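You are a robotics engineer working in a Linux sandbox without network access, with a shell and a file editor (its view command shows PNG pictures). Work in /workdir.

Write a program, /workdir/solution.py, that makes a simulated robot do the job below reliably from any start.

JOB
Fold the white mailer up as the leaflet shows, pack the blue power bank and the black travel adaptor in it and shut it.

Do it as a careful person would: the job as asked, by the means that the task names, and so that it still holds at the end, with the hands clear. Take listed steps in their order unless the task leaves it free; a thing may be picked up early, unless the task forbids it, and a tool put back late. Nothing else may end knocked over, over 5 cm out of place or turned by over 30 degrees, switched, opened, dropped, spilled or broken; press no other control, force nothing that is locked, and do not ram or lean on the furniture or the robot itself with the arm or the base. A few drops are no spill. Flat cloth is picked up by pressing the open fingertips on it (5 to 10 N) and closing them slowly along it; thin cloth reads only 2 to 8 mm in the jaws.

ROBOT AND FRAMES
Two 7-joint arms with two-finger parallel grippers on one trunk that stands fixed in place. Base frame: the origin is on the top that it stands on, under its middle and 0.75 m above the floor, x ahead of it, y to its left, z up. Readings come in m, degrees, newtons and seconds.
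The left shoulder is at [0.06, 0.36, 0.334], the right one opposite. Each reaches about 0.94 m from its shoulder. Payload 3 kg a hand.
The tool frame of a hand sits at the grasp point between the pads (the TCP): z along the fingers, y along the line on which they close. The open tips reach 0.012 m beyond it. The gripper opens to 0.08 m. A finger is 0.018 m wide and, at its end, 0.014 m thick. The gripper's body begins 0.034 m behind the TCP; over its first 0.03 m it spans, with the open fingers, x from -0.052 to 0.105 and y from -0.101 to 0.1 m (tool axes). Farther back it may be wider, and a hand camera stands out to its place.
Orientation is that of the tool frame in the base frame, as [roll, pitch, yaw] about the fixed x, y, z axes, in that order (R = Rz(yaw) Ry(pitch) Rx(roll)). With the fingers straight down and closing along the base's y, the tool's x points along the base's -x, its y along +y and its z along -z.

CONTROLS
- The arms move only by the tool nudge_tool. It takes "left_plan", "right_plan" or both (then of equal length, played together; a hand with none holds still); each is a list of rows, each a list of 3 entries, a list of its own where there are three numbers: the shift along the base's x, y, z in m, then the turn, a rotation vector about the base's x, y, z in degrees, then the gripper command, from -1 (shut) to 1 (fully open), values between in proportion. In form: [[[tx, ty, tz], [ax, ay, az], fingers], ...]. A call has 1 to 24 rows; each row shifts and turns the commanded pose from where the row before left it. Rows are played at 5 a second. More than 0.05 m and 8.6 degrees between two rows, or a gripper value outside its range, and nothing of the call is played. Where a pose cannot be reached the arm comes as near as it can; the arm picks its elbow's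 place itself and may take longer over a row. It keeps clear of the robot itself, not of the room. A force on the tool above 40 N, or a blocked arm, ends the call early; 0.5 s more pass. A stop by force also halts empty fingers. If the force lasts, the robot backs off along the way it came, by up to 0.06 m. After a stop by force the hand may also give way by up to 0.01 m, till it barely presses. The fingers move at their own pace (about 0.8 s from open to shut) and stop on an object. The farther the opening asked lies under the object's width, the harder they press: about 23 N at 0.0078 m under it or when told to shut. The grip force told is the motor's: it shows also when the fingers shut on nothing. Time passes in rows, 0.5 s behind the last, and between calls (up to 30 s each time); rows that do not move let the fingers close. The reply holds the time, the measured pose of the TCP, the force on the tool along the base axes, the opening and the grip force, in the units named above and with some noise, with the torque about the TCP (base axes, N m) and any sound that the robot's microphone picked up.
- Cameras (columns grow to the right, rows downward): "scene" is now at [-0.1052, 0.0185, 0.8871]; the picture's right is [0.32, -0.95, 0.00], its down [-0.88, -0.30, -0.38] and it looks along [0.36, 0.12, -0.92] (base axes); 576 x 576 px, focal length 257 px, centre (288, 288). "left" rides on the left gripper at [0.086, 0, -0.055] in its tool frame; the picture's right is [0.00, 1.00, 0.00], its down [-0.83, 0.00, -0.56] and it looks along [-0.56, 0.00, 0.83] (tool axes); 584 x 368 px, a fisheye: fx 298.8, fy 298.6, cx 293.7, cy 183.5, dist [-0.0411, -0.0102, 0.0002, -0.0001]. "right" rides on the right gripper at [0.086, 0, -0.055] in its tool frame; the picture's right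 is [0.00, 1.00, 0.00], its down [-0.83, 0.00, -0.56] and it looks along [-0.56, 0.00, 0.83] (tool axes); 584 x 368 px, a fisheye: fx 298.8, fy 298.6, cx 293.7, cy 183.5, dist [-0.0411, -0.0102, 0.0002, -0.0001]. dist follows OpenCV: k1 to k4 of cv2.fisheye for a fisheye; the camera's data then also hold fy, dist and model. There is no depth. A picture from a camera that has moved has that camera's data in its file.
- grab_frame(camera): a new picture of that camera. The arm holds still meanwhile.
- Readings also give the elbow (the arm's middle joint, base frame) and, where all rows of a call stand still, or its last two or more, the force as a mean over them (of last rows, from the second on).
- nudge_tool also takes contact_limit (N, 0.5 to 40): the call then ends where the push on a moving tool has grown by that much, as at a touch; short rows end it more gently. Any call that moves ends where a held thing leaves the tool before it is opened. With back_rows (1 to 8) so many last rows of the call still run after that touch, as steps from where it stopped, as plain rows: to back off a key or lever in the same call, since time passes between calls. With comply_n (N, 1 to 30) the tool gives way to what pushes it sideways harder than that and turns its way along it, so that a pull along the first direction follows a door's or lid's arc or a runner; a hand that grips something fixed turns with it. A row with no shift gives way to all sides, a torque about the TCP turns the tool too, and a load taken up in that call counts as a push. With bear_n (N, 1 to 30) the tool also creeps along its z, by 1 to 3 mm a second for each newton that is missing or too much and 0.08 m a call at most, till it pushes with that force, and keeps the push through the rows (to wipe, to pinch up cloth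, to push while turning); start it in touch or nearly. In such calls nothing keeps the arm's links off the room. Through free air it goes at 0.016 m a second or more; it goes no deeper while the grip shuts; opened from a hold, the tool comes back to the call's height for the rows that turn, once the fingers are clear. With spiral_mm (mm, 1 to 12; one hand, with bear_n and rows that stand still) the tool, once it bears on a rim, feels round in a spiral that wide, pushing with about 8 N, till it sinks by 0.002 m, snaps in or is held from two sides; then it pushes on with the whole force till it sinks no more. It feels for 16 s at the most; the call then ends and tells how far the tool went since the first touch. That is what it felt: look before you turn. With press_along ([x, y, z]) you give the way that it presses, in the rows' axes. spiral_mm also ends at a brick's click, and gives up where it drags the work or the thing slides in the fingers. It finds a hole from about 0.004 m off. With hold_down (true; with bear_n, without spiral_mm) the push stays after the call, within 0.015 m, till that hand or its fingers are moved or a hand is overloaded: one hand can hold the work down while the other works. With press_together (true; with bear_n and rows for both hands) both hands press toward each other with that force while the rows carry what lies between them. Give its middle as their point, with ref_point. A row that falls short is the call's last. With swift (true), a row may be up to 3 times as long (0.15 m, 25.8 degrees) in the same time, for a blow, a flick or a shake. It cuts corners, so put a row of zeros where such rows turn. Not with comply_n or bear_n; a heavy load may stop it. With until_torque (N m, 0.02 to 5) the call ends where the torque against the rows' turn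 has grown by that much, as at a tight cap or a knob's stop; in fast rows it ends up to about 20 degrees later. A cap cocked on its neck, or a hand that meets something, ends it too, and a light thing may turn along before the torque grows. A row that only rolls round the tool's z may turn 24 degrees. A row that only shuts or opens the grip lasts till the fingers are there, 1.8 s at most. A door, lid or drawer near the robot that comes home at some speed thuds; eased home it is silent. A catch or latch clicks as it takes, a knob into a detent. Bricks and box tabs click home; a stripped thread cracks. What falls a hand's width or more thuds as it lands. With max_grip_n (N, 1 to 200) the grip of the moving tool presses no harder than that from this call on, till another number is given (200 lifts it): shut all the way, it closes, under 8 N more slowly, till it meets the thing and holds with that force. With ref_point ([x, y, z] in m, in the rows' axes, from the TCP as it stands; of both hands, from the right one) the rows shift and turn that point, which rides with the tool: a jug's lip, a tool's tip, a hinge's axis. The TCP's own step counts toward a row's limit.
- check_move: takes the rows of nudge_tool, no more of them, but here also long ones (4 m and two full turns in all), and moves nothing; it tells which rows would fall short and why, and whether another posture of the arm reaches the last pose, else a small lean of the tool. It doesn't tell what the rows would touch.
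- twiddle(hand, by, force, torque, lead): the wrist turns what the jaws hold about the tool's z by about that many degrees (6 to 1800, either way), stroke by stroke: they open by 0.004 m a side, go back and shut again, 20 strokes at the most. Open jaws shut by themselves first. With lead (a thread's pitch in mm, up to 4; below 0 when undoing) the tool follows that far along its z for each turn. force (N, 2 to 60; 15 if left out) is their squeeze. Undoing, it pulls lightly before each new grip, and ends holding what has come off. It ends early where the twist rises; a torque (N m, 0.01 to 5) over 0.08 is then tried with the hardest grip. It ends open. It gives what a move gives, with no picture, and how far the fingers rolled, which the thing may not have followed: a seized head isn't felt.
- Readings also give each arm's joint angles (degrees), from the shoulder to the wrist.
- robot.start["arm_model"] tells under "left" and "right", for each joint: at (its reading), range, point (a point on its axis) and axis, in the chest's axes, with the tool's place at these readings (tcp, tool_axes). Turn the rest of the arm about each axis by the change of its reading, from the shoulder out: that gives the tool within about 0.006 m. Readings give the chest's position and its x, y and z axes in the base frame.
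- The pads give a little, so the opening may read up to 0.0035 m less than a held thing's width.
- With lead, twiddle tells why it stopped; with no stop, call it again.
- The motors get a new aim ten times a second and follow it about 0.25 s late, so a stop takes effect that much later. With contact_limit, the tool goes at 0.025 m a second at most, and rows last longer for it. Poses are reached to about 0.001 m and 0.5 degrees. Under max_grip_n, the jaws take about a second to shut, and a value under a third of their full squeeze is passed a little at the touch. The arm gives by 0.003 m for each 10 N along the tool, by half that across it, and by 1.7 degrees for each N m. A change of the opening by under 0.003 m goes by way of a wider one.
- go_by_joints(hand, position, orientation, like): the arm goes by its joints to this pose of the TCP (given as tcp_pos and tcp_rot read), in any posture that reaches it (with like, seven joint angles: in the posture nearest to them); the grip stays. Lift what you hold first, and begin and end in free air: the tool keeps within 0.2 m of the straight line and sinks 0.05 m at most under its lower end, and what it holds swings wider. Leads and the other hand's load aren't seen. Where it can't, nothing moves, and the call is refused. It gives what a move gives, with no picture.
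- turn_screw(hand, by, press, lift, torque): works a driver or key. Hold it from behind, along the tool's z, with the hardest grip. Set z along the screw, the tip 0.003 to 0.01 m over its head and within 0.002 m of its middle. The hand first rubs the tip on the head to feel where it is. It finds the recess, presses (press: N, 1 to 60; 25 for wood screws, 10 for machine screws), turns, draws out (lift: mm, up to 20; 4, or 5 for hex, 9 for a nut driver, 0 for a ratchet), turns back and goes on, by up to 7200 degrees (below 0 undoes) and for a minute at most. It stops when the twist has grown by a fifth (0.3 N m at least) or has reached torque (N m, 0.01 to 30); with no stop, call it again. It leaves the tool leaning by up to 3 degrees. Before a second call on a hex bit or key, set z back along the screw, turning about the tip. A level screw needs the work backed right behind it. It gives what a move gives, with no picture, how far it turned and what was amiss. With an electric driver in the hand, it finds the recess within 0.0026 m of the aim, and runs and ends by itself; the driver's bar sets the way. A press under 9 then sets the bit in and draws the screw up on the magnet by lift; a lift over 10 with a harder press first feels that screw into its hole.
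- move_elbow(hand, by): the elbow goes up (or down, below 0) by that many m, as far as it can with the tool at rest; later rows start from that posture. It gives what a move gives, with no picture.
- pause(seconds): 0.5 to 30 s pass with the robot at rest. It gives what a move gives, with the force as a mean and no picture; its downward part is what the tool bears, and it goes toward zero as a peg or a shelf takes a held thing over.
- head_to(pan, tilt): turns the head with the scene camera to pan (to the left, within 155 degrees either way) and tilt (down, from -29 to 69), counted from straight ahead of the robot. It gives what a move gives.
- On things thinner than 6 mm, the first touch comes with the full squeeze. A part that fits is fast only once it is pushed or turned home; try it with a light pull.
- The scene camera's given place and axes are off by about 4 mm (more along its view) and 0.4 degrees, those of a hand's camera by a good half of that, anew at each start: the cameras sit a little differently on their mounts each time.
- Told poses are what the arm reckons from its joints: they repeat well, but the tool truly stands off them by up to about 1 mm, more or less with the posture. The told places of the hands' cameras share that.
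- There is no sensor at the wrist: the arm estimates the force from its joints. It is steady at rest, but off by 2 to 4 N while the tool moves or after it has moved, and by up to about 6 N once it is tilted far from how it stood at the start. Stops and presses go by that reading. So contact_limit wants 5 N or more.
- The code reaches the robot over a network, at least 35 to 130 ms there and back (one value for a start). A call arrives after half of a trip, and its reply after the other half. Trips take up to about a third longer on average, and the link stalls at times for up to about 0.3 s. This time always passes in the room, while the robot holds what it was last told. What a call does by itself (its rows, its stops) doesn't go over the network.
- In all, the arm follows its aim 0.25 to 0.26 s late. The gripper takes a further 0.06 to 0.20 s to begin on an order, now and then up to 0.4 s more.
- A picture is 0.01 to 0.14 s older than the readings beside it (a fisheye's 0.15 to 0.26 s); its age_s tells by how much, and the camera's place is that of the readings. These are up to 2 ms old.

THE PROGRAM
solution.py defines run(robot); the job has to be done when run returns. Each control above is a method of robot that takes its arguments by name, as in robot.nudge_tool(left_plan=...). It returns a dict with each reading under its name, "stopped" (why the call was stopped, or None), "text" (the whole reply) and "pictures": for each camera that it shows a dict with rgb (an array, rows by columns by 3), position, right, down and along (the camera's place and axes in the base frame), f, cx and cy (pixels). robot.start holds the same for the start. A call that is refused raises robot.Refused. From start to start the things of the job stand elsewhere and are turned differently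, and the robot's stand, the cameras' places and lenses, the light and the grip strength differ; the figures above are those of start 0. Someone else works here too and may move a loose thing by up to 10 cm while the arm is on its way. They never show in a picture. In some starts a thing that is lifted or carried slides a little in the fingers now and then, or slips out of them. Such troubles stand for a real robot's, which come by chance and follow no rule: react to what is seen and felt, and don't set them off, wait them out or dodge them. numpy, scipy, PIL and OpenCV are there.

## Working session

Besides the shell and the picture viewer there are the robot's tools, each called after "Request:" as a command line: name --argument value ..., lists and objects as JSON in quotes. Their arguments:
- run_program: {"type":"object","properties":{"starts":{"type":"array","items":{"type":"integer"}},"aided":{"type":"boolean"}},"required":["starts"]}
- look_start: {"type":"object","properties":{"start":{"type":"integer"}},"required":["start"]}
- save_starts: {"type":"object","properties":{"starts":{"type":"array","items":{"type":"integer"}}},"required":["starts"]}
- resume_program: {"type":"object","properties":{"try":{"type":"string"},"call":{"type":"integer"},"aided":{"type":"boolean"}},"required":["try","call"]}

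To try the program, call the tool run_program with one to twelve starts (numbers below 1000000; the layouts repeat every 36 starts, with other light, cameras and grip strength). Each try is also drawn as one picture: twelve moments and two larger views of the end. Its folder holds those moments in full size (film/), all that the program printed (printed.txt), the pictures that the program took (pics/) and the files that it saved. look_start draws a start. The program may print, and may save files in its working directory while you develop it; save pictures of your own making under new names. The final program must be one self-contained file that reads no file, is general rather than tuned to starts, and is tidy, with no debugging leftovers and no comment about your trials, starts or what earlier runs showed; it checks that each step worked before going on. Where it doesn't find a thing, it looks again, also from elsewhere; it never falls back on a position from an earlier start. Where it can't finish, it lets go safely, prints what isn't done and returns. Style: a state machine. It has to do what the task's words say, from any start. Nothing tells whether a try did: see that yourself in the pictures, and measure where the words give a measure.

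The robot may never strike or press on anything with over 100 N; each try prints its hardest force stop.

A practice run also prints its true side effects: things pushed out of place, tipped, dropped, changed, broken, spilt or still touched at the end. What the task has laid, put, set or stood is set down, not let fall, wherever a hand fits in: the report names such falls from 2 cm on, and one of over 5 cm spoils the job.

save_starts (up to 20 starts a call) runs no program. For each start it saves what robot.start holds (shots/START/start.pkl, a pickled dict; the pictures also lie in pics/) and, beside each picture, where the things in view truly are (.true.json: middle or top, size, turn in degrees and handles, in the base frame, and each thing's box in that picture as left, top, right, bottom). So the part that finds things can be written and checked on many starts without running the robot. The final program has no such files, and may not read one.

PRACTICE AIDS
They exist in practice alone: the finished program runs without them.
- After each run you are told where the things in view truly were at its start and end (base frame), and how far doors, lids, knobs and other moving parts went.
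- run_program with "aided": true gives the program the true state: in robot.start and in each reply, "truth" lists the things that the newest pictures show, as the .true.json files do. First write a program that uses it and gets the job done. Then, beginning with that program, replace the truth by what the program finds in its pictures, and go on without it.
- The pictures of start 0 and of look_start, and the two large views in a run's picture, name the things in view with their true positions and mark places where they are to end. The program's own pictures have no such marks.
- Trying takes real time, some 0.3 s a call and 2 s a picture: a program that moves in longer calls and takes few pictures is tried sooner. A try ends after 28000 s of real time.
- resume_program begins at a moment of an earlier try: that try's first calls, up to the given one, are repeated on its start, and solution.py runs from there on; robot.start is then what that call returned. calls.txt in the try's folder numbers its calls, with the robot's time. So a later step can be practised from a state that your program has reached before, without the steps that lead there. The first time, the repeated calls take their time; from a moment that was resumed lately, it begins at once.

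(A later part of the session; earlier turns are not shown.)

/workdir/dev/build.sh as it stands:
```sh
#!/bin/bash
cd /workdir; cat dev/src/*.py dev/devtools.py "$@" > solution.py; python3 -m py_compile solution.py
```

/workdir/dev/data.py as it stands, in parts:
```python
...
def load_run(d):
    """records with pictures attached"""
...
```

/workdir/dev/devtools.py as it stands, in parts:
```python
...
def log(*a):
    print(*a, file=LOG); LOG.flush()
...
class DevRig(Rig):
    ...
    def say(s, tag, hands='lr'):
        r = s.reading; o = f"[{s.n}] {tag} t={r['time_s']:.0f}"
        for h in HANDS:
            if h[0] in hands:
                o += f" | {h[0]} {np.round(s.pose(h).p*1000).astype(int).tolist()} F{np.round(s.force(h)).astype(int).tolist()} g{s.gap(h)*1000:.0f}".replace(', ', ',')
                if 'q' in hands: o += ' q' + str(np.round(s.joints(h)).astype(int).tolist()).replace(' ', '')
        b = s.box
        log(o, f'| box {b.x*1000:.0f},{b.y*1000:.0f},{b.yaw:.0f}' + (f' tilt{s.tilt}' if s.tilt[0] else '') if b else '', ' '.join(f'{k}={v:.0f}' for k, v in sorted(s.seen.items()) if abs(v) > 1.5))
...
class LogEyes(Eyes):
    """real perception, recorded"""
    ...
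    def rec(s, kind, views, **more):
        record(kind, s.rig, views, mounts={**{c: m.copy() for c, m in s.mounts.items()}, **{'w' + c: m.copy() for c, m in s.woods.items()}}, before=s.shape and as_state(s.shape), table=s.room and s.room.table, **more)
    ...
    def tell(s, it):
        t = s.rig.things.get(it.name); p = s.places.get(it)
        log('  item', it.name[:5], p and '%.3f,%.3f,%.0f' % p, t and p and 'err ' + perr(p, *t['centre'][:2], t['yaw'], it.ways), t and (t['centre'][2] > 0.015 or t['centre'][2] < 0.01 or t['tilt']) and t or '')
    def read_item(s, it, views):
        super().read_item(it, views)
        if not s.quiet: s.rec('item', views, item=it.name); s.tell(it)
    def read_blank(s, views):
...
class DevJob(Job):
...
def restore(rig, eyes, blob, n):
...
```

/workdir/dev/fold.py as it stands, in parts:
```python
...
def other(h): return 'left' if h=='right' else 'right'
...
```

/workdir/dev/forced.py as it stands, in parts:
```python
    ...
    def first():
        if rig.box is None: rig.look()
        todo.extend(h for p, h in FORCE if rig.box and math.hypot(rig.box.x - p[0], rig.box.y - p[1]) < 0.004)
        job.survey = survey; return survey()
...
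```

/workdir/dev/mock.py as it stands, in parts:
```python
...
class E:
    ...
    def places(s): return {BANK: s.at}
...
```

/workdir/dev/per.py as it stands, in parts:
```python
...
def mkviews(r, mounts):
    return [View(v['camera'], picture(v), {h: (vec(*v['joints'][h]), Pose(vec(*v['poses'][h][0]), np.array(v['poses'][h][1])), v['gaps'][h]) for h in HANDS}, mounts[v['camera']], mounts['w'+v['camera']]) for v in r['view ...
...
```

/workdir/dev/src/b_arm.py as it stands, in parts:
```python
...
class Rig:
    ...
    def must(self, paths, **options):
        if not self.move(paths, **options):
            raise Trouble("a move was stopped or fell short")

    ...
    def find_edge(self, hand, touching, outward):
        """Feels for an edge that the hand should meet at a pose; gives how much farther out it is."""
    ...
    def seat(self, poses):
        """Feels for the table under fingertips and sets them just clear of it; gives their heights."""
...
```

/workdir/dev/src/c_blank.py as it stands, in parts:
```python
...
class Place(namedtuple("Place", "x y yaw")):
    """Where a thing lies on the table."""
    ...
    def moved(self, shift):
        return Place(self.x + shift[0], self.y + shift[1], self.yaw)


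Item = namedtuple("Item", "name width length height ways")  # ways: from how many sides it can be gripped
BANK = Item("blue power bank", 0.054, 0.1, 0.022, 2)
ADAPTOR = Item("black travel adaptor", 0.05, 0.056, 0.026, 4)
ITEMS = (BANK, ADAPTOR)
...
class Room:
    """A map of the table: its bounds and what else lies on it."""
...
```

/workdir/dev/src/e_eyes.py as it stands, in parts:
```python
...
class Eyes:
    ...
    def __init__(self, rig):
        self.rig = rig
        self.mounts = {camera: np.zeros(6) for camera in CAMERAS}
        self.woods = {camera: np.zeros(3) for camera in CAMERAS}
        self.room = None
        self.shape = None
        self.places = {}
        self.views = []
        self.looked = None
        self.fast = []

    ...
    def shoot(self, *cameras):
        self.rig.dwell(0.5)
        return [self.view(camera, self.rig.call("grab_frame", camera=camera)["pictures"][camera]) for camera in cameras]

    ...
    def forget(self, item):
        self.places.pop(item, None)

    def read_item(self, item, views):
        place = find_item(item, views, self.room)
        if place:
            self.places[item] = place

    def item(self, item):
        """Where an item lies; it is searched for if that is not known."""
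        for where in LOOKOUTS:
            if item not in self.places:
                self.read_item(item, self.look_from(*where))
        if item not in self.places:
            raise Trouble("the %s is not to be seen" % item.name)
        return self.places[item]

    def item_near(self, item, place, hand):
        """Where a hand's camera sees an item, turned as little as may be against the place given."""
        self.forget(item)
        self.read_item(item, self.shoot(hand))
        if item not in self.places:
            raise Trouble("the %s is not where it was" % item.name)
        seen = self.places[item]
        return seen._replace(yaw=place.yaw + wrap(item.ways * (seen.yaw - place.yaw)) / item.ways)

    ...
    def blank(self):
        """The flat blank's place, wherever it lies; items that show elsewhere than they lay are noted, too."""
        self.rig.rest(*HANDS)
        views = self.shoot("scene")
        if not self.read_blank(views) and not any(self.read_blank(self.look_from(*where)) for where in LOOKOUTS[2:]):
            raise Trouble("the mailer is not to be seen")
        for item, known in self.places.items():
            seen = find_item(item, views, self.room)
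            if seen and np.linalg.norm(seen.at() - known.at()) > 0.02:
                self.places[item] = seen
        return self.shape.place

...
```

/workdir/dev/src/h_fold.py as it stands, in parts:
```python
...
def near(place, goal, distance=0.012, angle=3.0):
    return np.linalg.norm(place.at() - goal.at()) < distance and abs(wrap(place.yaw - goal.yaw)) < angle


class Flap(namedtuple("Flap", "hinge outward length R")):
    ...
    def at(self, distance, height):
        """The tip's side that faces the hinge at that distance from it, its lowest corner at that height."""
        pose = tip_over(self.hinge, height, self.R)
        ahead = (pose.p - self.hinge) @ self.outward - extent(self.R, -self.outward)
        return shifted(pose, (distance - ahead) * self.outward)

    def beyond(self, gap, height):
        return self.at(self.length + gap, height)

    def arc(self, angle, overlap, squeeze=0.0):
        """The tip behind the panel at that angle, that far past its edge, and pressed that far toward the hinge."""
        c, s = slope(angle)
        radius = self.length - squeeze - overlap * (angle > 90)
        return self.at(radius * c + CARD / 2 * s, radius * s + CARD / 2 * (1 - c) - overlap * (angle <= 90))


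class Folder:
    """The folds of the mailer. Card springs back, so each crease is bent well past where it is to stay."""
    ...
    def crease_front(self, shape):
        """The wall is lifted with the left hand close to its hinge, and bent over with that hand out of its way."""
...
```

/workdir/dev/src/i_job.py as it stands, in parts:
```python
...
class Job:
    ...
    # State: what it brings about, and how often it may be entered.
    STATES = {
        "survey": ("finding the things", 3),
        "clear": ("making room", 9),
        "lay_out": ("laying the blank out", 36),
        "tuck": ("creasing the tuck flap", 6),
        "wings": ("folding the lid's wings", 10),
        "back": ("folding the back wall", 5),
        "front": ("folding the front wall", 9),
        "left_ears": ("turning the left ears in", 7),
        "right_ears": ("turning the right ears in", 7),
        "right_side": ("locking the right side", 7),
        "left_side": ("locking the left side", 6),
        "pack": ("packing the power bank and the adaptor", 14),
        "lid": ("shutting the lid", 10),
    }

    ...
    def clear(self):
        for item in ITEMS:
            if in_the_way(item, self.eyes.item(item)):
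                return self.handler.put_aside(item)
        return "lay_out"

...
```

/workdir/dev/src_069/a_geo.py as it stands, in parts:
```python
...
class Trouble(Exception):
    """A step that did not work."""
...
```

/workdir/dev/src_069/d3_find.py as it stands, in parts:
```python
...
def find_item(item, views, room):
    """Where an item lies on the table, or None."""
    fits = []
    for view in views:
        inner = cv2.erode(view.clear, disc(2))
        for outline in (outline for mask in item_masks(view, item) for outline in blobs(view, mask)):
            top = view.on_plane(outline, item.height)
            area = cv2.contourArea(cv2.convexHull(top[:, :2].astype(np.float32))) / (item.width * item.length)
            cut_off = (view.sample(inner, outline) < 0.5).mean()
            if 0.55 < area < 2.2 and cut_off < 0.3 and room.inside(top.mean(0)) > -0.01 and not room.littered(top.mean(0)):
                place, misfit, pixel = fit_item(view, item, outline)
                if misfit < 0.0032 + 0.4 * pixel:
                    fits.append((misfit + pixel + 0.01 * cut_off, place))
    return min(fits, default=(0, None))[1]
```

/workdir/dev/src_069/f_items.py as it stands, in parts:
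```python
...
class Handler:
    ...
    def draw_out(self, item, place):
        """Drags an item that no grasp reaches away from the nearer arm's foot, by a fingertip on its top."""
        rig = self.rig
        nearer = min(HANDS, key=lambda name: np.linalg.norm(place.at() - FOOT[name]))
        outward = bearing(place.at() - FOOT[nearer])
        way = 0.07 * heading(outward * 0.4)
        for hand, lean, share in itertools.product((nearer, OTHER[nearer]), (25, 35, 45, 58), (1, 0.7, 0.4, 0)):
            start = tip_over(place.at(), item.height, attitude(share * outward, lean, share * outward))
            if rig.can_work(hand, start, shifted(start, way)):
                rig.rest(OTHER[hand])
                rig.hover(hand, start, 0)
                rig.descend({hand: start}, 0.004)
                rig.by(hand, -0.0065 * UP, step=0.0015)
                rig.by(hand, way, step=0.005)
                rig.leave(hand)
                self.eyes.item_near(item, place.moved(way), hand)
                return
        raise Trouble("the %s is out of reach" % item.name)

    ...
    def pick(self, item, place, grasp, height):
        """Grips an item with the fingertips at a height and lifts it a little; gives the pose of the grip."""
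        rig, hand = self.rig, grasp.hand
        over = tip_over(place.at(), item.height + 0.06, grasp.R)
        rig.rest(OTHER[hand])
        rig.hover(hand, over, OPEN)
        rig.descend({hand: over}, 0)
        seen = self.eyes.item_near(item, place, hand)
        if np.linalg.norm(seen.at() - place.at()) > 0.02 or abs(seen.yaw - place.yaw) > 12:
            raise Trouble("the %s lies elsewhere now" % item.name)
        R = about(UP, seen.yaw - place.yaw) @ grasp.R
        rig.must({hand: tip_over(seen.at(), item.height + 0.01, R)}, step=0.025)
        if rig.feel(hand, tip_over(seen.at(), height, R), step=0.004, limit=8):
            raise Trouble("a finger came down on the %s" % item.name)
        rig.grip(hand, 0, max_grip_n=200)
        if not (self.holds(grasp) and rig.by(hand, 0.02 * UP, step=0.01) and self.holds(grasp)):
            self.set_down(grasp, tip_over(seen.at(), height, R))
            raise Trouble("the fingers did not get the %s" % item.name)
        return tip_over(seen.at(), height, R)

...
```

```bash
cd /workdir; python3 - <<'E'
import re
for k in (36,41,48,52,55,60,38,40,43,46,45,57):
    L=open(f'runs/072_start{k}/log.txt').read().split('\n')
    p=False
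    for i,l in enumerate(L):
        if l.startswith('== front'): p=True
        if l.startswith('== left_ears'): p=False
        if p and ' prise t=' in l:
            rows=[x for x in L[i-8:i] if '   . t=' in x][-5:]
            def g(x):
                m=re.search(r'l \[(.*?)\] F\[(.*?)\].*r \[(.*?)\] F\[(.*?)\].*box (\S+)(.*)',x); F=re.search(r' F=(\d+)',x)
                return m.groups()[:5]+(F.group(1) if F else '0',)
            a=[g(x) for x in rows]
            print(k,'hold',a[1][1],'seat',a[1][2],a[1][4],'| push',a[2][2],a[2][3],a[2][4],'F',a[2][5],'| arc',a[3][3],a[3][4],'F',a[3][5],'| end',a[4][5])
E
cat dev/src/a_geo.py | sed -n 1,77p
```

```text
36 hold -4,4,22 seat 137,-64,13 294,-39,-90 | push 149,-64,13 -3,0,1 296,-39,-89 F 0 | arc 2,0,0 297,-39,-89 F 6 | end 6
36 hold -4,4,22 seat 135,-66,13 291,-40,-90 | push 147,-66,12 -4,-2,2 293,-39,-89 F 6 | arc -2,-1,-2 294,-39,-89 F 48 | end 19
41 hold -3,3,19 seat 133,-67,13 290,-41,-90 | push 145,-67,13 -5,-2,1 292,-41,-89 F 0 | arc 2,-2,-1 293,-41,-89 F 7 | end 7
48 hold -5,4,18 seat 130,-64,13 286,-40,-90 | push 139,-64,13 -6,-2,1 288,-40,-90 F 0 | arc -1,1,-1 289,-40,-90 F 7 | end 7
52 hold -3,3,20 seat 128,-68,13 285,-42,-90 | push 139,-68,13 -6,-2,2 287,-42,-90 F 0 | arc -1,0,-1 288,-42,-89 F 9 | end 9
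55 hold -1,4,24 seat 137,-66,13 294,-40,-90 | push 148,-66,13 -4,-1,2 295,-40,-90 F 0 | arc 0,0,1 296,-40,-89 F 0 | end 0
55 hold -2,3,23 seat 136,-68,12 293,-40,-89 | push 147,-68,13 -6,1,2 295,-39,-89 F 0 | arc 0,1,2 296,-40,-88 F 0 | end 0
55 hold -1,4,22 seat 136,-70,13 292,-39,-88 | push 147,-69,13 -5,-2,2 294,-39,-88 F 0 | arc 1,2,1 295,-39,-88 F 3 | end 3
55 hold -1,4,22 seat 135,-71,13 291,-39,-88 | push 146,-71,13 -5,-2,2 292,-39,-87 F 2 | arc -3,0,-2 293,-39,-87 F 45 | end 17
60 hold -3,3,17 seat 133,-66,12 289,-41,-90 | push 138,-65,12 -2,-2,1 289,-41,-90 F 0 | arc -1,-2,1 289,-41,-90 F 0 | end 0
60 hold -2,4,18 seat 132,-65,13 289,-40,-90 | push 145,-66,13 -5,0,0 292,-40,-89 F 0 | arc 0,0,1 293,-40,-89 F 7 | end 7
38 hold -2,3,19 seat 138,-65,13 295,-41,-90 | push 149,-66,13 -6,0,1 297,-40,-89 F 0 | arc -3,1,0 297,-41,-89 F 0 | end 0
38 hold -1,4,18 seat 135,-66,13 292,-41,-89 | push 146,-67,13 -8,-1,4 293,-40,-89 F 0 | arc -2,0,-1 294,-41,-88 F 2 | end 2
38 hold -1,3,17 seat 136,-69,13 291,-41,-88 | push 146,-70,13 -6,-3,2 293,-41,-88 F 2 | arc -5,-1,0 294,-41,-88 F 44 | end 16
40 hold 0,4,21 seat 138,-64,12 294,-40,-90 | push 148,-65,13 -4,0,0 296,-40,-89 F 0 | arc -1,-1,1 296,-40,-89 F 0 | end 0
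40 hold -4,3,22 seat 134,-66,12 291,-39,-89 | push 145,-66,13 -5,0,0 293,-39,-89 F 0 | arc 0,0,0 293,-39,-89 F 0 | end 0
40 hold -4,5,22 seat 134,-67,13 290,-39,-89 | push 145,-67,13 -6,-3,3 292,-39,-88 F 0 | arc -1,1,0 293,-38,-88 F 7 | end 7
43 hold -3,5,22 seat 137,-66,13 294,-41,-90 | push 149,-65,13 -5,0,2 296,-41,-89 F 0 | arc -1,1,0 297,-41,-89 F 0 | end 0
43 hold -3,6,22 seat 134,-66,13 292,-41,-89 | push 146,-67,13 -6,-2,1 294,-40,-89 F 0 | arc 0,0,0 295,-40,-89 F 5 | end 5
43 hold -4,2,22 seat 135,-68,13 291,-40,-89 | push 147,-68,13 -5,-3,3 293,-40,-88 F 5 | arc -3,-1,-1 294,-40,-88 F 46 | end 18
46 hold -4,5,22 seat 135,-67,13 290,-42,-90 | push 146,-68,14 -3,0,0 293,-42,-89 F 0 | arc 0,0,-2 294,-42,-89 F 6 | end 6
46 hold -3,3,20 seat 135,-69,13 291,-42,-89 | push 146,-69,13 -4,-3,-1 292,-42,-89 F 6 | arc -2,0,-4 293,-42,-88 F 47 | end 19
45 hold -5,3,18 seat 131,-68,13 286,-41,-90 | push 140,-67,12 -6,-2,2 288,-41,-89 F 0 | arc 0,0,2 290,-41,-89 F 7 | end 7
45 hold -4,2,20 seat 139,-72,13 293,-40,-88 | push 149,-72,13 -5,-1,2 294,-40,-88 F 8 | arc -4,-3,0 295,-40,-87 F 47 | end 18
57 hold -3,0,22 seat 140,-65,13 296,-40,-90 | push 150,-65,13 -6,-3,2 297,-40,-90 F 0 | arc -1,0,0 298,-40,-89 F 0 | end 0
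57 hold -3,3,22 seat 136,-66,13 292,-40,-89 | push 147,-67,13 -4,-2,2 294,-40,-89 F 0 | arc 0,-2,1 295,-40,-89 F 0 | end 0
57 hold -4,2,24 seat 135,-68,13 291,-40,-89 | push 146,-68,13 -6,-4,2 293,-39,-88 F 0 | arc -1,-1,0 294,-39,-88 F 0 | end 0
57 hold -2,2,23 seat 136,-69,13 291,-39,-88 | push 146,-69,13 -5,-2,2 292,-39,-88 F 0 | arc -1,-2,0 293,-39,-87 F 6 | end 6
57 hold -1,2,19 seat 139,-72,13 293,-38,-87 | push 151,-71,14 -5,-2,2 295,-38,-86 F 8 | arc -4,-2,-1 295,-38,-86 F 48 | end 19
import itertools
import math
import re
from collections import namedtuple

import cv2
import numpy as np
from scipy.spatial.transform import Rotation

# ---------------------------------------------------------------------------- geometry

Pose = namedtuple("Pose", "p R")
HANDS = ("left", "right")
SIDE = {"left": 1, "right": -1}
OTHER = {"left": "right", "right": "left"}
UP = np.array([0.0, 0.0, 1.0])
DOWN = np.diag([-1.0, 1.0, -1.0])
TIP = 0.0124
TIP_CORNERS = np.array([(x, y, TIP) for x in (-0.009, 0.009) for y in (-0.0145, 0.0145)])


class Trouble(Exception):
    """A step that did not work."""


def vec(*values):
    return np.array(values, float)


def heading(degrees):
    return vec(math.cos(math.radians(degrees)), math.sin(math.radians(degrees)), 0)


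def bearing(v):
    return math.degrees(math.atan2(v[1], v[0]))


def wrap(degrees, middle=0.0):
    return (degrees - middle + 180) % 360 - 180 + middle


def about(axis, degrees):
    return Rotation.from_rotvec(np.asarray(axis) * degrees, degrees=True).as_matrix()


def turned(v, degrees):
    """Plane vectors turned about the origin; broadcasts."""
    c, s = np.cos(np.radians(degrees)), np.sin(np.radians(degrees))
    return np.stack([c * v[..., 0] - s * v[..., 1], s * v[..., 0] + c * v[..., 1]], -1)


def attitude(yaw, lean=0.0, toward=0.0):
    """Fingers down with the camera on the side opposite to yaw, the wrist leaning toward a bearing."""
    return about(heading(toward + 90), lean) @ about(UP, yaw) @ DOWN


def extent(R, direction):
    """How far the shut fingertips stand out from the TCP along a direction."""
    return float((TIP_CORNERS @ R.T @ direction).max())


def tip_over(point, height, R):
    """The pose with the shut fingertips over a point and their lowest corner at a height."""
    p = vec(point[0], point[1], 0) - R[:, 2] * TIP
    p[2] = height + extent(R, -UP)
    return Pose(p, R)


def shifted(pose, shift):
    return Pose(pose.p + shift, pose.R)


def between(a, b):
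    """The shift and the turn that lead from one pose to another."""
    return b.p - a.p, Rotation.from_matrix(b.R @ a.R.T).as_rotvec(degrees=True)
```

```bash
cd /workdir; python3 - <<'E'
import glob,json,collections
P=collections.defaultdict(dict)
for f in glob.glob('shots/*/**/*.true.json',recursive=True):
    k=int(f.split('/')[1]); d=json.load(open(f)); d=d if isinstance(d,list) else d.get('things',d)
    for t in d:
        if t['name'] in('blue power bank','black travel adaptor'): P[k][t['name'][:4]]=[round(v,2) for v in t['centre'][:2]]
for k in sorted(P): print(k,P[k],end=' | ')
E
cat dev/data.py; cat dev/res.py
```

```text
0 {'blue': [0.15, -0.18], 'blac': [0.31, 0.6]} | 1 {'blue': [0.07, 0.13], 'blac': [0.22, -0.56]} | 2 {'blue': [0.19, -0.15], 'blac': [0.24, 0.61]} | 3 {'blue': [0.23, 0.54], 'blac': [0.08, -0.22]} | 4 {'blue': [0.16, -0.16], 'blac': [0.24, 0.56]} | 5 {'blue': [0.21, -0.25], 'blac': [0.33, 0.42]} | 6 {'blue': [0.15, -0.16], 'blac': [0.23, 0.6]} | 7 {'blue': [0.26, -0.16], 'blac': [0.22, 0.56]} | 8 {'blue': [0.24, -0.15], 'blac': [0.2, 0.62]} | 9 {'blue': [0.26, 0.55], 'blac': [0.26, -0.17]} | 10 {'blue': [0.19, -0.15], 'blac': [0.18, 0.56]} | 11 {'blue': [0.26, -0.1], 'blac': [0.16, 0.67]} | 12 {'blue': [0.18, -0.21], 'blac': [0.25, 0.56]} | 13 {'blue': [0.17, -0.2], 'blac': [0.23, 0.6]} | 14 {'blue': [0.25, -0.15], 'blac': [0.14, 0.6]} | 15 {'blue': [0.26, -0.16], 'blac': [0.26, 0.61]} | 16 {'blue': [0.31, -0.06], 'blac': [0.03, 0.7]} | 17 {'blue': [0.2, -0.17], 'blac': [0.27, 0.54]} | 18 {'blue': [0.16, -0.2], 'blac': [0.24, 0.54]} | 19 {'blue': [0.25, -0.12], 'blac': [0.0, 0.64]} | 20 {'blue': [0.15, -0.17], 'blac': [0.26, 0.58]} | 21 {'blue': [0.15, -0.13], 'blac': [0.15, 0.61]} | 22 {'blue': [0.15, -0.15], 'blac': [0.33, 0.62]} | 23 {'blue':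 [0.15, -0.04], 'blac': [0.18, 0.72]} | 24 {'blue': [0.12, 0.57], 'blac': [0.09, -0.17]} | 25 {'blue': [0.26, -0.37], 'blac': [0.26, 0.4]} | 26 {'blue': [0.26, -0.28], 'blac': [0.31, 0.38]} | 27 {'blue': [0.06, 0.62], 'blac': [0.15, -0.17]} | 28 {'blue': [0.3, -0.17], 'blac': [0.18, 0.55]} | 29 {'blue': [0.09, -0.14], 'blac': [0.19, 0.66]} | 30 {'blue': [0.22, -0.1], 'blac': [0.21, 0.67]} | 31 {'blue': [0.08, -0.15], 'blac': [0.16, 0.59]} | 32 {'blue': [0.29, -0.06], 'blac': [0.17, 0.66]} | 33 {'blue': [0.16, -0.19], 'blac': [0.18, 0.58]} | 34 {'blue': [0.18, -0.18], 'blac': [0.3, 0.57]} | 35 {'blue': [0.15, -0.14], 'blac': [0.17, 0.64]} | import pickle, glob, json, os, cv2, numpy as np
def load_run(d):
    """records with pictures attached"""
    R = pickle.load(open(d + '/records.pkl', 'rb')); by = {}
    cache = '/workdir/tmp/sums_' + os.path.basename(d) + '.pkl'
    if os.path.exists(cache): by = pickle.load(open(cache, 'rb'))
    else:
        for p in glob.glob(d + '/pics/*.png'): by[int(cv2.imread(p).astype(np.int64).sum())] = p
        pickle.dump(by, open(cache, 'wb'))
    for r in R:
        for v in r['views']: v['path'] = by.get(v['sum'])
    return R
def picture(v):
    c = json.load(open(v['path'][:-4] + '.json')); c['rgb'] = cv2.imread(v['path'])[:, :, ::-1].copy(); return c
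def sheet(images, cols, name, scale=1.0):
    h = max(i.shape[0] for i in images); w = max(i.shape[1] for i in images); rows = -(-len(images) // cols)
    out = np.zeros((rows * h, cols * w, 3), np.uint8)
    for k, i in enumerate(images):
        if i.ndim == 2: i = np.dstack([i] * 3)
        out[k // cols * h:k // cols * h + i.shape[0], k % cols * w:k % cols * w + i.shape[1]] = np.clip(i, 0, 255)
    if scale != 1: out = cv2.resize(out, None, fx=scale, fy=scale, interpolation=cv2.INTER_AREA if scale < 1 else cv2.INTER_CUBIC)
    cv2.imwrite('/workdir/tmp/' + name + '.png', out[:, :, ::-1])
"""res.py RUN CALL EYES [STATE] [STOPSTATE]: builds a solution that resumes there"""
import sys, pickle, zlib, base64, os
run, n, eyes = sys.argv[1], int(sys.argv[2]), sys.argv[3]
S = pickle.load(open('/workdir/runs/%s/snaps.pkl' % run, 'rb'))
k = max(k for k in S if k <= n)
state = sys.argv[4] if len(sys.argv) > 4 and sys.argv[4] != '-' else S[k]['state']; stop = sys.argv[5] if len(sys.argv) > 5 else None
open('/workdir/tmp/resume.py', 'w').write('''
def experiment(robot):
    if robot.start['time_s'] < 5:
        rig = DevRig(robot); DevJob(rig, LogEyes(rig)).run(); rig.look(); rig.say('end'); return
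    rig = DevRig(robot); eyes = %s(rig); restore(rig, eyes, %r, %d); job = DevJob(rig, eyes)
    if %r: setattr(job, %r, lambda: 'done')
    job.run(%r); rig.look(); rig.say('end')
''' % (eyes, base64.b64encode(zlib.compress(pickle.dumps(S[k]))), n, stop, stop, state))
os.system('/workdir/dev/build.sh /workdir/tmp/resume.py'); print(k, state)
```

```bash
cd /workdir; python3 - <<'E'
import re
def sub(f,a,b):
    s=open(f).read(); assert s.count(a)==1,(f,a,s.count(a)); open(f,'w').write(s.replace(a,b))
f='dev/src/d3_find.py'
sub(f,'''    """Where an item lies on the table, or None."""''','''    """The places on the table where an item may lie, the likeliest first."""''')
sub(f,'''    return min(fits, default=(0, None))[1]''','''    return [place for _, place in sorted(fits)]''')
f='dev/src/c_blank.py'
sub(f,'''        return Place(self.x + shift[0], self.y + shift[1], self.yaw)
''','''        return Place(self.x + shift[0], self.y + shift[1], self.yaw)

    def apart(self, other):
        return math.hypot(self.x - other.x, self.y - other.y)
''')
f='dev/src/e_eyes.py'
sub(f,'''        self.places = {}
''','''        self.places = {}
        self.doubted = []
''')
sub(f,'''    def read_item(self, item, views):
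        place = find_item(item, views, self.room)
        if place:
            self.places[item] = place
''','''    def doubt(self, item, place):
        """The next search for an item passes over a place that has led to nothing."""
        self.forget(item)
        self.doubted.append(place)

    def read_item(self, item, views, near=None):
        """Notes the likeliest place of an item: near the one given, else anywhere within the arms' range."""
        for place in find_item(item, views, self.room):
            if place.apart(near) < 0.15 if near else place.x > -0.13 and all(place.apart(spot) > 0.03 for spot in self.doubted):
                self.places[item] = place
                return
''')
sub(f,'''        if item not in self.places:
            raise Trouble("the %s is not to be seen" % item.name)
''','''        self.doubted.clear()
        if item not in self.places:
            raise Trouble("the %s is not to be seen" % item.name)
''')
sub(f,'''        self.read_item(item, self.shoot(hand))
        if item not in self.places:
''','''        self.read_item(item, self.shoot(hand), place)
        if item not in self.places:
            self.doubt(item, place)
''')
sub(f,'''            seen = find_item(item, views, self.room)
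            if seen and np.linalg.norm(seen.at() - known.at()) > 0.02:
                self.places[item] = seen
''','''            self.read_item(item, views, known)
            if self.places[item].apart(known) < 0.02:
                self.places[item] = known
''')
f='dev/src/f_items.py'
sub(f,'''        raise Trouble("the %s is out of reach" % item.name)''','''        self.eyes.doubt(item, place)
        raise Trouble("the %s is out of reach" % item.name)''')
sub(f,'''np.linalg.norm(seen.at() - place.at()) > 0.02''','''seen.apart(place) > 0.02''')
f='dev/src/h_fold.py'
sub(f,'''np.linalg.norm(place.at() - goal.at()) < distance''','''place.apart(goal) < distance''')
f='dev/src/i_job.py'
sub(f,'''("folding the front wall", 9)''','''("folding the front wall", 18)''')
f='dev/devtools.py'
sub(f,'''    def read_item(s, it, views):
        super().read_item(it, views)
        if not s.quiet: s.rec('item', views, item=it.name); s.tell(it)''','''    def read_item(s, it, views, near=None):
        was = s.places.get(it); super().read_item(it, views, near)
        if not s.quiet and not (was and near is was and s.places[it].apart(was) < 0.02): s.rec('item', views, item=it.name); s.tell(it)''')
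E
grep -n "find_item" -r dev/src; grep -n "def near" -A2 dev/src/h_fold.py; cat dev/build.sh; cat dev/off.py
```

```text
dev/src/d3_find.py:121:def find_item(item, views, room):
dev/src/e_eyes.py:96:        for place in find_item(item, views, self.room):
44:def near(place, goal, distance=0.012, angle=3.0):
45-    return place.apart(goal) < distance and abs(wrap(place.yaw - goal.yaw)) < angle
46-
#!/bin/bash
cd /workdir; cat dev/src/*.py dev/devtools.py "$@" > solution.py; python3 -m py_compile solution.py
import glob
src=''.join(open(f).read() for f in sorted(glob.glob('/workdir/dev/src/*.py')))
exec(src)
np.set_printoptions(precision=3, suppress=True, linewidth=200)
def rep(hand, pose, other=None):
    q=posture(hand,pose)
    if q is None: return 'none'
    oq=REST_POSTURE[OTHER[hand]] if other is None else posture(OTHER[hand],other)
    own=balls(hand,q)
    return 'q%s self%.0f post%.0f oth%.0f'%(str(np.round(q).astype(int).tolist()).replace(' ',''),1000*gap_between(own[WRIST_BALLS], own[:3*BALLS_EACH]),1000*gap_between(own,POST),1000*gap_between(own,balls(OTHER[hand],oq)) if oq is not None else -999)
```

```bash
cd /workdir; python3 - <<'E'
def sub(f,a,b):
    s=open(f).read(); assert s.count(a)==1,(f,a,s.count(a)); open(f,'w').write(s.replace(a,b))
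f='dev/src/e_eyes.py'
sub(f,'''        self.doubted.clear()
        if item not in self.places:
            raise''','''        if item not in self.places:
            self.doubted.clear()
            raise''')
sub(f,'''        for place in find_item(item, views, self.room):
            if place.apart(near) < 0.15 if near else place.x > -0.13 and all(place.apart(spot) > 0.03 for spot in self.doubted):
                self.places[item] = place
                return
''','''        def plausible(place):
            if near:
                return place.apart(near) < 0.15
            return place.x > -0.13 and all(place.apart(spot) > 0.03 for spot in self.doubted)

        place = next(filter(plausible, find_item(item, views, self.room)), None)
        if place:
            self.places[item] = place
''')
sub(f,'''        """The next search for an item passes over a place that has led to nothing."""''','''        """Searches pass over a place that has led to nothing, till one of them finds no other."""''')
E
cat > tmp/fp.py <<'E'
exec(open('/workdir/dev/per.py').read())
import sys
for k in sys.argv[1:]:
    d='/workdir/runs/072_start'+k; R=load_run(d); clutter=pickle.load(open(d+'/clutter.pkl','rb'))
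    for r in R:
        if r['kind']=='blank' and len(r['views'])==1 and r['views'][0]['path']:
            V=mkviews(r,r['mounts']); room=Room(r['table'],clutter)
            o=''
            for it in ITEMS:
                t=r['things'].get(it.name); T=Place(*t['centre'][:2],0); F=find_item(it,V,room)
                o+=' %s: n=%d '%(it.name[:5],len(F))+' '.join('%.0f'%(1000*p.apart(T)) if p.apart(T)<0.02 else '!!(%.2f,%.2f)'%p[:2] for p in F)
            if '!!' in o: print(k,r['n'],o,r['views'][0]['path'][-14:])
E
python3 tmp/fp.py 38 55 36 41 48 52 60 40 43 46 45 57 2>&1 | tail -50
```

```text
38 37  blue : n=0  black: n=1 !!(-0.24,-0.50) /046_scene.png
38 47  blue : n=0  black: n=1 !!(-0.24,-0.50) /059_scene.png
38 57  blue : n=0  black: n=1 !!(-0.24,-0.50) /072_scene.png
38 67  blue : n=0  black: n=1 !!(-0.24,-0.50) /084_scene.png
38 76  blue : n=0  black: n=1 !!(-0.25,-0.50) /095_scene.png
38 85  blue : n=0  black: n=1 !!(-0.24,-0.50) /105_scene.png
38 94  blue : n=0  black: n=1 !!(-0.24,-0.50) /116_scene.png
38 104  blue : n=0  black: n=1 !!(-0.25,-0.50) /128_scene.png
38 113  blue : n=0  black: n=1 !!(-0.24,-0.50) /138_scene.png
38 122  blue : n=0  black: n=1 !!(-0.24,-0.50) /148_scene.png
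38 132  blue : n=0  black: n=1 !!(-0.24,-0.50) /159_scene.png
38 141  blue : n=0  black: n=1 !!(-0.25,-0.50) /169_scene.png
38 150  blue : n=0  black: n=1 !!(-0.25,-0.50) /179_scene.png
38 158  blue : n=0  black: n=1 !!(-0.24,-0.50) /188_scene.png
55 36  blue : n=0  black: n=1 !!(-0.34,-0.49) /045_scene.png
55 44  blue : n=0  black: n=1 !!(-0.34,-0.49) /055_scene.png
55 54  blue : n=0  black: n=1 !!(-0.34,-0.49) /068_scene.png
55 62  blue : n=0  black: n=1 !!(-0.34,-0.49) /078_scene.png
55 72  blue : n=0  black: n=1 !!(-0.34,-0.49) /090_scene.png
55 80  blue : n=0  black: n=1 !!(-0.34,-0.49) /099_scene.png
55 89  blue : n=0  black: n=1 !!(-0.34,-0.49) /109_scene.png
```

View /workdir/runs/072_start38/pics/046_scene.png

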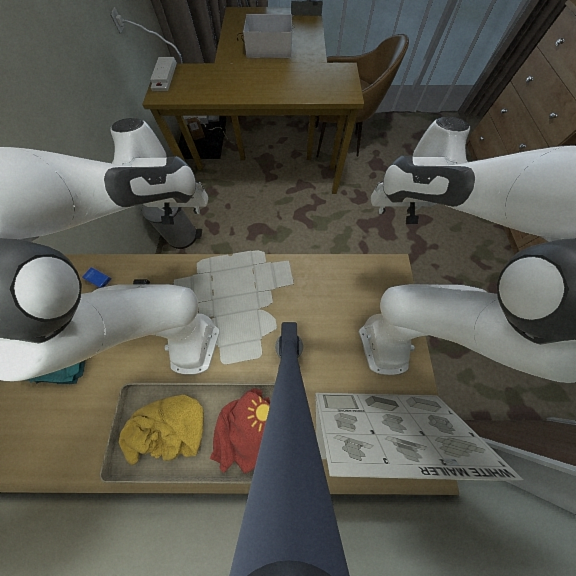

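```bash
cd /workdir; cat > dev/prise_x.py <<'E'
import sys, pickle, zlib, base64, os
run, n, lower, ramp, rows = sys.argv[1], int(sys.argv[2]), float(sys.argv[3]), float(sys.argv[4]), int(sys.argv[5])
S = pickle.load(open('/workdir/runs/%s/snaps.pkl' % run, 'rb')); k = max(k for k in S if k <= n)
open('/workdir/tmp/resume.py', 'w').write('''
def prise(self, flaps):
    rig = self.rig
    heights = rig.seat({hand: flap.beyond(0.008, 0) for hand, flap in flaps.items()})
    (hand, flap), = flaps.items()
    error = rig.find_edge(hand, flap.beyond(0, heights[hand]), flap.outward)
    flaps = {hand: flap._replace(hinge=flap.hinge + error)}
    log('height', heights, 'error', error)
    heights[hand] -= %f
    rig.must({hand: flap.beyond(-0.003, heights[hand]) for hand, flap in flaps.items()}, step=0.002, wait=1)
    rig.must({hand: [flap.arc(angle, -heights[hand], 0.003 + %f * min(1, angle / 20)) for angle in np.linspace(2, 47, %d)]
              for hand, flap in flaps.items()})
    rig.must({hand: [flap.arc(47, 0, -0.006), flap.beyond(0.01, 0.6 * flap.length)]
              for hand, flap in flaps.items()}, step=0.012)
    return flaps
Folder.prise = prise
def experiment(robot):
    rig = DevRig(robot); eyes = LogEyes(rig); restore(rig, eyes, %r, %d); job = DevJob(rig, eyes)
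    job.folder.crease_front(eyes.shape); rig.say('end')
''' % (lower, ramp, rows, base64.b64encode(zlib.compress(pickle.dumps(S[k]))), n))
os.system('/workdir/dev/build.sh /workdir/tmp/resume.py'); print(k)
E
python3 dev/prise_x.py 072_start57 279 0.001 0.002 10
```

```text
279
```

Request:
resume_program --try "072_start57" --call 279 --aided true

```text
start 57: the program ran to its end; ended at 573 s after 26 calls; force stops 2, the hardest at 40 N; side effects: none; picture: runs/073_start57/film.png
truly, at the start (base frame, m): white mailer middle [0.139, 0.166, 0.002], turned 121.0 degrees; blue power bank middle [0.155, -0.131, 0.011], turned -120.0 degrees; white mailer inside top [0.136, 0.164, 0.003], turned 121.0 degrees; black travel adaptor middle [0.148, 0.607, 0.013], turned -19.0 degrees; folded teal t-shirt middle [-0.055, 0.848, 0.031], turned 91.0 degrees; folded teal t-shirt middle [-0.063, 0.843, 0.01], turned 89.0 degrees; white mailer left front ear middle [0.283, 0.114, 0.002], turned to -0.0 degrees (shut 90.0, open 0.0); white mailer left inner wall middle [0.247, -0.014, 0.002], turned to 0.0 degrees (shut 90.0, open 0.0); white mailer left wall top middle [0.226, 0.02, 0.002], turned to 0.0 degrees (shut 90.0, open 0.0); white mailer left outer wall middle [0.206, 0.054, 0.002], turned to 0.0 degrees (shut 90.0, open 0.0); white mailer front wall middle [0.223, 0.216, 0.002], turned to 0.0 degrees (shut 90.0, open 0.0)
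truly, at the end (base frame, m): white mailer middle [0.294, -0.04, 0.002], turned -88.0 degrees; blue power bank middle [0.2, 0.742, 0.011], turned -20.0 degrees; white mailer inside top [0.298, -0.04, 0.003], turned -88.0 degrees; black travel adaptor middle [0.148, 0.607, 0.013], turned -19.0 degrees; white mailer left front ear middle [0.2, 0.075, 0.022], turned to -0.9 degrees (shut 90.0, open 0.0); white mailer left back ear middle [0.367, 0.08, 0.033], turned to -0.6 degrees (shut 90.0, open 0.0); white mailer left outer wall middle [0.29, 0.09, 0.002], turned to 0.0 degrees (shut 90.0, open 0.0); white mailer left wall top middle [0.289, 0.13, 0.002], turned to -0.0 degrees (shut 90.0, open 0.0); white mailer left inner wall middle [0.288, 0.169, 0.002], turned to 0.0 degrees (shut 90.0, open 0.0); white mailer front wall middle [0.203, -0.043, 0.023], turned to 36.3 degrees (shut 90.0, open 0.0); white mailer left lid wing middle [0.448, 0.048, 0.084], turned to 86.3 degrees (shut 90.0, open 0.0); white mailer back wall middle [0.371, -0.038, 0.035], turned to 64.6 degrees (shut 90.0, open 0.0); white mailer lid middle [0.445, -0.036, 0.057], turned to -74.8 degrees (shut 90.0, open 0.0); white mailer right lid wing middle [0.453, -0.119, 0.084], turned to 86.7 degrees (shut 90.0, open 0.0); white mailer right front ear middle [0.207, -0.16, 0.022], turned to 0.3 degrees (shut 90.0, open 0.0); white mailer right inner wall middle [0.299, -0.249, 0.002], turned to -0.0 degrees (shut 90.0, open 0.0)
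truly, parts that move: white mailer left front ear turns from 90 (shut) to 0 (open) degrees: -0 at the start, -5.7 to 1 on the way, -0.9 at the end; white mailer left inner wall turns from 90 (shut) to 0 (open) degrees: 0 at the start, -0.8 to 0 on the way, 0 at the end; white mailer left wall top turns from 90 (shut) to 0 (open) degrees: 0 at the start, -0.7 to 0.1 on the way, -0 at the end; white mailer left outer wall turns from 90 (shut) to 0 (open) degrees: 0 at the start, 0 to 0.8 on the way, 0 at the end; white mailer front wall turns from 90 (shut) to 0 (open) degrees: 0 at the start, 0 to 69 on the way, 36.3 at the end; white mailer right front ear turns from 90 (shut) to 0 (open) degrees: -0 at the start, -0 to 0.3 on the way, 0.3 at the end; white mailer right outer wall turns from 90 (shut) to 0 (open) degrees: 0 at the start, 0 to 0.2 on the way, 0 at the end; white mailer left back ear turns from 90 (shut) to 0 (open) degrees: 0 at the start, -0.6 to 0.3 on the way, -0.6 at the end
```

```bash
cd /workdir; cut -c1-200 runs/073_start57/log.txt; python3 dev/prise_x.py 072_start57 279 0.001 0.0 10
```

```text
[287]       . t=539 | l [264,81,15] F[-1,1,19] g80 | r [139,-64,16] F[1,-1,1] g0 | box 295,-40,-90 B=67 L=-74 lw=86
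   [288] nudge_tool stopped in row 5 (right hand): the force on the tool passed its limit at 40 N (the readings are from after the 
[290]       . t=545 | l [264,81,15] F[-4,2,23] g80 | r [139,-65,12] F[-1,-4,11] g0 | box 295,-40,-90 B=67 L=-74 lw=86
[291]       . t=546 | l [264,81,15] F[-3,2,23] g80 | r [139,-64,14] F[-1,-1,1] g0 | box 295,-40,-90 B=67 L=-74 lw=86
   [292] nudge_tool stopped in row 12 (right hand): the force on the tool changed by as much as was asked; the commanded pose now  
height {'right': np.float64(0.0007000000000000024)} error [ 0.0008 -0.     -0.    ]
[294]       . t=552 | l [264,81,15] F[-2,3,23] g80 | r [149,-64,13] F[-5,-2,4] g0 | box 297,-40,-90 B=66 L=-74 lw=86
[295]       . t=554 | l [265,80,15] F[1,0,22] g80 | r [171,-65,62] F[-8,-5,2] g0 | box 300,-40,-89 B=66 F=41 L=-74 lw=86
[296]       . t=556 | l [265,80,15] F[1,0,21] g80 | r [138,-64,56] F[0,-1,2] g0 | box 300,-40,-89 B=66 F=15 L=-74 lw=86
[296]   prise t=556 | box 300,-40,-89 B=66 F=15 L=-74 lw=86
[297]       . t=557 | l [265,80,15] F[0,0,22] g80 | r [143,-64,23] F[-2,-1,2] g0 | box 300,-40,-89 B=66 F=15 L=-74 lw=86
[298]       . t=560 | l [265,80,15] F[1,0,20] g80 | r [200,-64,73] F[-8,-1,6] g0 | box 301,-40,-89 B=66 F=69 lfe=-5 lw=86
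[300]       . t=565 | l [265,80,15] F[0,0,22] g80 | r [155,-64,31] F[1,-1,2] g0 | box 301,-40,-89 B=66 F=37 L=-74 lw=86
[300]   bend t=565 | box 301,-40,-89 B=66 F=37 L=-74 lw=86
[305] end t=573 | l [254,82,200] F[0,-2,-3] g80 | r [420,-360,260] F[0,-2,0] g0 | box 294,-40,-88 B=65 F=36 L=-75 lw=86 rw=87
279
```

Request:
resume_program --try "072_start57" --call 279 --aided true

```text
start 57: the program ran to its end; ended at 570 s after 24 calls; force stops 0; side effects: none; picture: runs/074_start57/film.png
truly, at the start (base frame, m): white mailer middle [0.139, 0.166, 0.002], turned 121.0 degrees; blue power bank middle [0.155, -0.131, 0.011], turned -120.0 degrees; white mailer inside top [0.136, 0.164, 0.003], turned 121.0 degrees; black travel adaptor middle [0.148, 0.607, 0.013], turned -19.0 degrees; folded teal t-shirt middle [-0.055, 0.848, 0.031], turned 91.0 degrees; folded teal t-shirt middle [-0.063, 0.843, 0.01], turned 89.0 degrees; white mailer left front ear middle [0.283, 0.114, 0.002], turned to -0.0 degrees (shut 90.0, open 0.0); white mailer left inner wall middle [0.247, -0.014, 0.002], turned to 0.0 degrees (shut 90.0, open 0.0); white mailer left wall top middle [0.226, 0.02, 0.002], turned to 0.0 degrees (shut 90.0, open 0.0); white mailer left outer wall middle [0.206, 0.054, 0.002], turned to 0.0 degrees (shut 90.0, open 0.0); white mailer front wall middle [0.223, 0.216, 0.002], turned to 0.0 degrees (shut 90.0, open 0.0)
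truly, at the end (base frame, m): white mailer middle [0.298, -0.039, 0.002], turned -87.0 degrees; blue power bank middle [0.2, 0.742, 0.011], turned -20.0 degrees; white mailer inside top [0.302, -0.039, 0.003], turned -87.0 degrees; black travel adaptor middle [0.148, 0.607, 0.013], turned -19.0 degrees; white mailer left front ear middle [0.202, 0.074, 0.022], turned to 0.4 degrees (shut 90.0, open 0.0); white mailer left outer wall middle [0.291, 0.091, 0.002], turned to -0.0 degrees (shut 90.0, open 0.0); white mailer left back ear middle [0.369, 0.083, 0.033], turned to -0.6 degrees (shut 90.0, open 0.0); white mailer left wall top middle [0.289, 0.131, 0.002], turned to 0.1 degrees (shut 90.0, open 0.0); white mailer left inner wall middle [0.287, 0.17, 0.002], turned to 0.0 degrees (shut 90.0, open 0.0); white mailer front wall middle [0.207, -0.044, 0.022], turned to 34.4 degrees (shut 90.0, open 0.0); white mailer left lid wing middle [0.451, 0.053, 0.083], turned to 86.2 degrees (shut 90.0, open 0.0); white mailer back wall middle [0.376, -0.035, 0.035], turned to 64.2 degrees (shut 90.0, open 0.0); white mailer lid middle [0.45, -0.031, 0.056], turned to -75.0 degrees (shut 90.0, open 0.0); white mailer right inner wall middle [0.31, -0.248, 0.002], turned to -0.0 degrees (shut 90.0, open 0.0); white mailer right front ear middle [0.214, -0.161, 0.022], turned to 0.3 degrees (shut 90.0, open 0.0); white mailer right lid wing middle [0.46, -0.114, 0.083], turned to 86.7 degrees (shut 90.0, open 0.0)
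truly, parts that move: white mailer left front ear turns from 90 (shut) to 0 (open) degrees: -0 at the start, -0 to 1 on the way, 0.4 at the end; white mailer left inner wall turns from 90 (shut) to 0 (open) degrees: 0 at the start, 0 to 0 on the way, 0 at the end; white mailer left wall top turns from 90 (shut) to 0 (open) degrees: 0 at the start, 0 to 0.1 on the way, 0.1 at the end; white mailer left outer wall turns from 90 (shut) to 0 (open) degrees: 0 at the start, 0 to 0.2 on the way, -0 at the end; white mailer front wall turns from 90 (shut) to 0 (open) degrees: 0 at the start, 0 to 65.7 on the way, 34.4 at the end; white mailer right lid wing turns from 90 (shut) to 0 (open) degrees: 87.1 at the start, 86.7 to 87.1 on the way, 86.7 at the end; white mailer left lid wing turns from 90 (shut) to 0 (open) degrees: 86.4 at the start, 86.2 to 86.4 on the way, 86.2 at the end; white mailer right back ear turns from 90 (shut) to 0 (open) degrees: -0.6 at the start, -0.6 to -0.6 on the way, -0.6 at the end
```

```bash
cd /workdir; cut -c1-200 runs/074_start57/log.txt; python3 dev/prise_x.py 072_start57 279 0.0005 0.002 10
```

```text
[287]       . t=539 | l [264,81,15] F[-2,1,20] g80 | r [139,-65,15] F[1,-1,1] g0 | box 296,-40,-90 B=67 L=-74 lw=86
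[288]       . t=541 | l [264,81,15] F[-2,1,19] g80 | r [139,-65,12] F[0,-4,12] g0 | box 296,-40,-90 B=67 L=-74 lw=86
[289]       . t=542 | l [264,81,15] F[-2,1,20] g80 | r [139,-65,14] F[0,-1,2] g0 | box 296,-40,-90 B=67 L=-74 lw=86
   [290] nudge_tool stopped in row 12 (right hand): the force on the tool changed by as much as was asked; the commanded pose now  
height {'right': np.float64(0.000600000000000003)} error [ 0.0015 -0.     -0.    ]
[292]       . t=548 | l [265,81,15] F[-1,4,22] g80 | r [150,-65,13] F[-8,-4,5] g0 | box 297,-40,-90 B=67 L=-74 lw=86
[293]       . t=551 | l [265,81,15] F[2,2,22] g80 | r [173,-64,64] F[-1,-1,1] g0 | box 299,-40,-89 B=67 F=8 L=-74 lw=86
[294]       . t=552 | l [265,81,15] F[2,1,22] g80 | r [139,-65,56] F[0,-1,1] g0 | box 299,-40,-89 B=67 F=8 L=-74 lw=86
[294]   prise t=552 | box 299,-40,-89 B=67 F=8 L=-74 lw=86
[295]       . t=553 | l [265,81,15] F[1,0,22] g80 | r [144,-65,24] F[-1,-1,3] g0 | box 299,-40,-89 B=67 F=8 L=-74 lw=86
[296]       . t=556 | l [266,80,15] F[1,0,20] g80 | r [202,-64,72] F[-6,-4,7] g0 | box 306,-39,-87 B=66 F=66 lw=86
[298]       . t=562 | l [266,80,15] F[1,1,21] g80 | r [156,-65,31] F[0,-2,2] g0 | box 306,-39,-87 B=66 F=35 L=-74 lw=86
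[298]   bend t=562 | box 306,-39,-87 B=66 F=35 L=-74 lw=86
[303] end t=570 | l [254,82,199] F[0,-2,1] g80 | r [420,-360,260] F[0,-2,1] g0 | box 298,-39,-87 B=64 F=34 L=-75 lw=86 rw=87
279
```

Request:
resume_program --try "072_start57" --call 279 --aided true

```text
start 57: the program ran to its end; ended at 573 s after 26 calls; force stops 1, the hardest at 40 N; side effects: none; picture: runs/075_start57/film.png
truly, at the start (base frame, m): white mailer middle [0.139, 0.166, 0.002], turned 121.0 degrees; blue power bank middle [0.155, -0.131, 0.011], turned -120.0 degrees; white mailer inside top [0.136, 0.164, 0.003], turned 121.0 degrees; black travel adaptor middle [0.148, 0.607, 0.013], turned -19.0 degrees; folded teal t-shirt middle [-0.055, 0.848, 0.031], turned 91.0 degrees; folded teal t-shirt middle [-0.063, 0.843, 0.01], turned 89.0 degrees; white mailer left front ear middle [0.283, 0.114, 0.002], turned to -0.0 degrees (shut 90.0, open 0.0); white mailer left inner wall middle [0.247, -0.014, 0.002], turned to 0.0 degrees (shut 90.0, open 0.0); white mailer left wall top middle [0.226, 0.02, 0.002], turned to 0.0 degrees (shut 90.0, open 0.0); white mailer left outer wall middle [0.206, 0.054, 0.002], turned to 0.0 degrees (shut 90.0, open 0.0); white mailer front wall middle [0.223, 0.216, 0.002], turned to 0.0 degrees (shut 90.0, open 0.0)
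truly, at the end (base frame, m): white mailer middle [0.292, -0.041, 0.002], turned -89.0 degrees; blue power bank middle [0.2, 0.742, 0.011], turned -20.0 degrees; white mailer inside top [0.296, -0.041, 0.003], turned -89.0 degrees; black travel adaptor middle [0.148, 0.607, 0.013], turned -19.0 degrees; white mailer left front ear middle [0.2, 0.075, 0.022], turned to -1.1 degrees (shut 90.0, open 0.0); white mailer left back ear middle [0.367, 0.077, 0.033], turned to -0.6 degrees (shut 90.0, open 0.0); white mailer left outer wall middle [0.29, 0.089, 0.002], turned to -0.0 degrees (shut 90.0, open 0.0); white mailer left wall top middle [0.29, 0.129, 0.002], turned to 0.0 degrees (shut 90.0, open 0.0); white mailer left inner wall middle [0.289, 0.168, 0.002], turned to 0.0 degrees (shut 90.0, open 0.0); white mailer front wall middle [0.201, -0.042, 0.023], turned to 37.1 degrees (shut 90.0, open 0.0); white mailer left lid wing middle [0.448, 0.045, 0.083], turned to 86.3 degrees (shut 90.0, open 0.0); white mailer back wall middle [0.369, -0.04, 0.035], turned to 64.2 degrees (shut 90.0, open 0.0); white mailer lid middle [0.444, -0.039, 0.056], turned to -75.0 degrees (shut 90.0, open 0.0); white mailer right lid wing middle [0.45, -0.123, 0.083], turned to 86.8 degrees (shut 90.0, open 0.0); white mailer right front ear middle [0.204, -0.16, 0.023], turned to 0.3 degrees (shut 90.0, open 0.0); white mailer right inner wall middle [0.294, -0.25, 0.002], turned to -0.0 degrees (shut 90.0, open 0.0)
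truly, parts that move: white mailer left front ear turns from 90 (shut) to 0 (open) degrees: -0 at the start, -10.6 to 1 on the way, -1.1 at the end; white mailer left inner wall turns from 90 (shut) to 0 (open) degrees: 0 at the start, 0 to 0 on the way, 0 at the end; white mailer left wall top turns from 90 (shut) to 0 (open) degrees: 0 at the start, 0 to 0.1 on the way, 0 at the end; white mailer left outer wall turns from 90 (shut) to 0 (open) degrees: 0 at the start, 0 to 0.2 on the way, -0 at the end; white mailer front wall turns from 90 (shut) to 0 (open) degrees: 0 at the start, 0 to 70.4 on the way, 37.1 at the end; white mailer right lid wing turns from 90 (shut) to 0 (open) degrees: 87.1 at the start, 86.8 to 87.1 on the way, 86.8 at the end; white mailer left lid wing turns from 90 (shut) to 0 (open) degrees: 86.4 at the start, 86.3 to 86.4 on the way, 86.3 at the end; white mailer right back ear turns from 90 (shut) to 0 (open) degrees: -0.6 at the start, -0.6 to -0.6 on the way, -0.6 at the end
```

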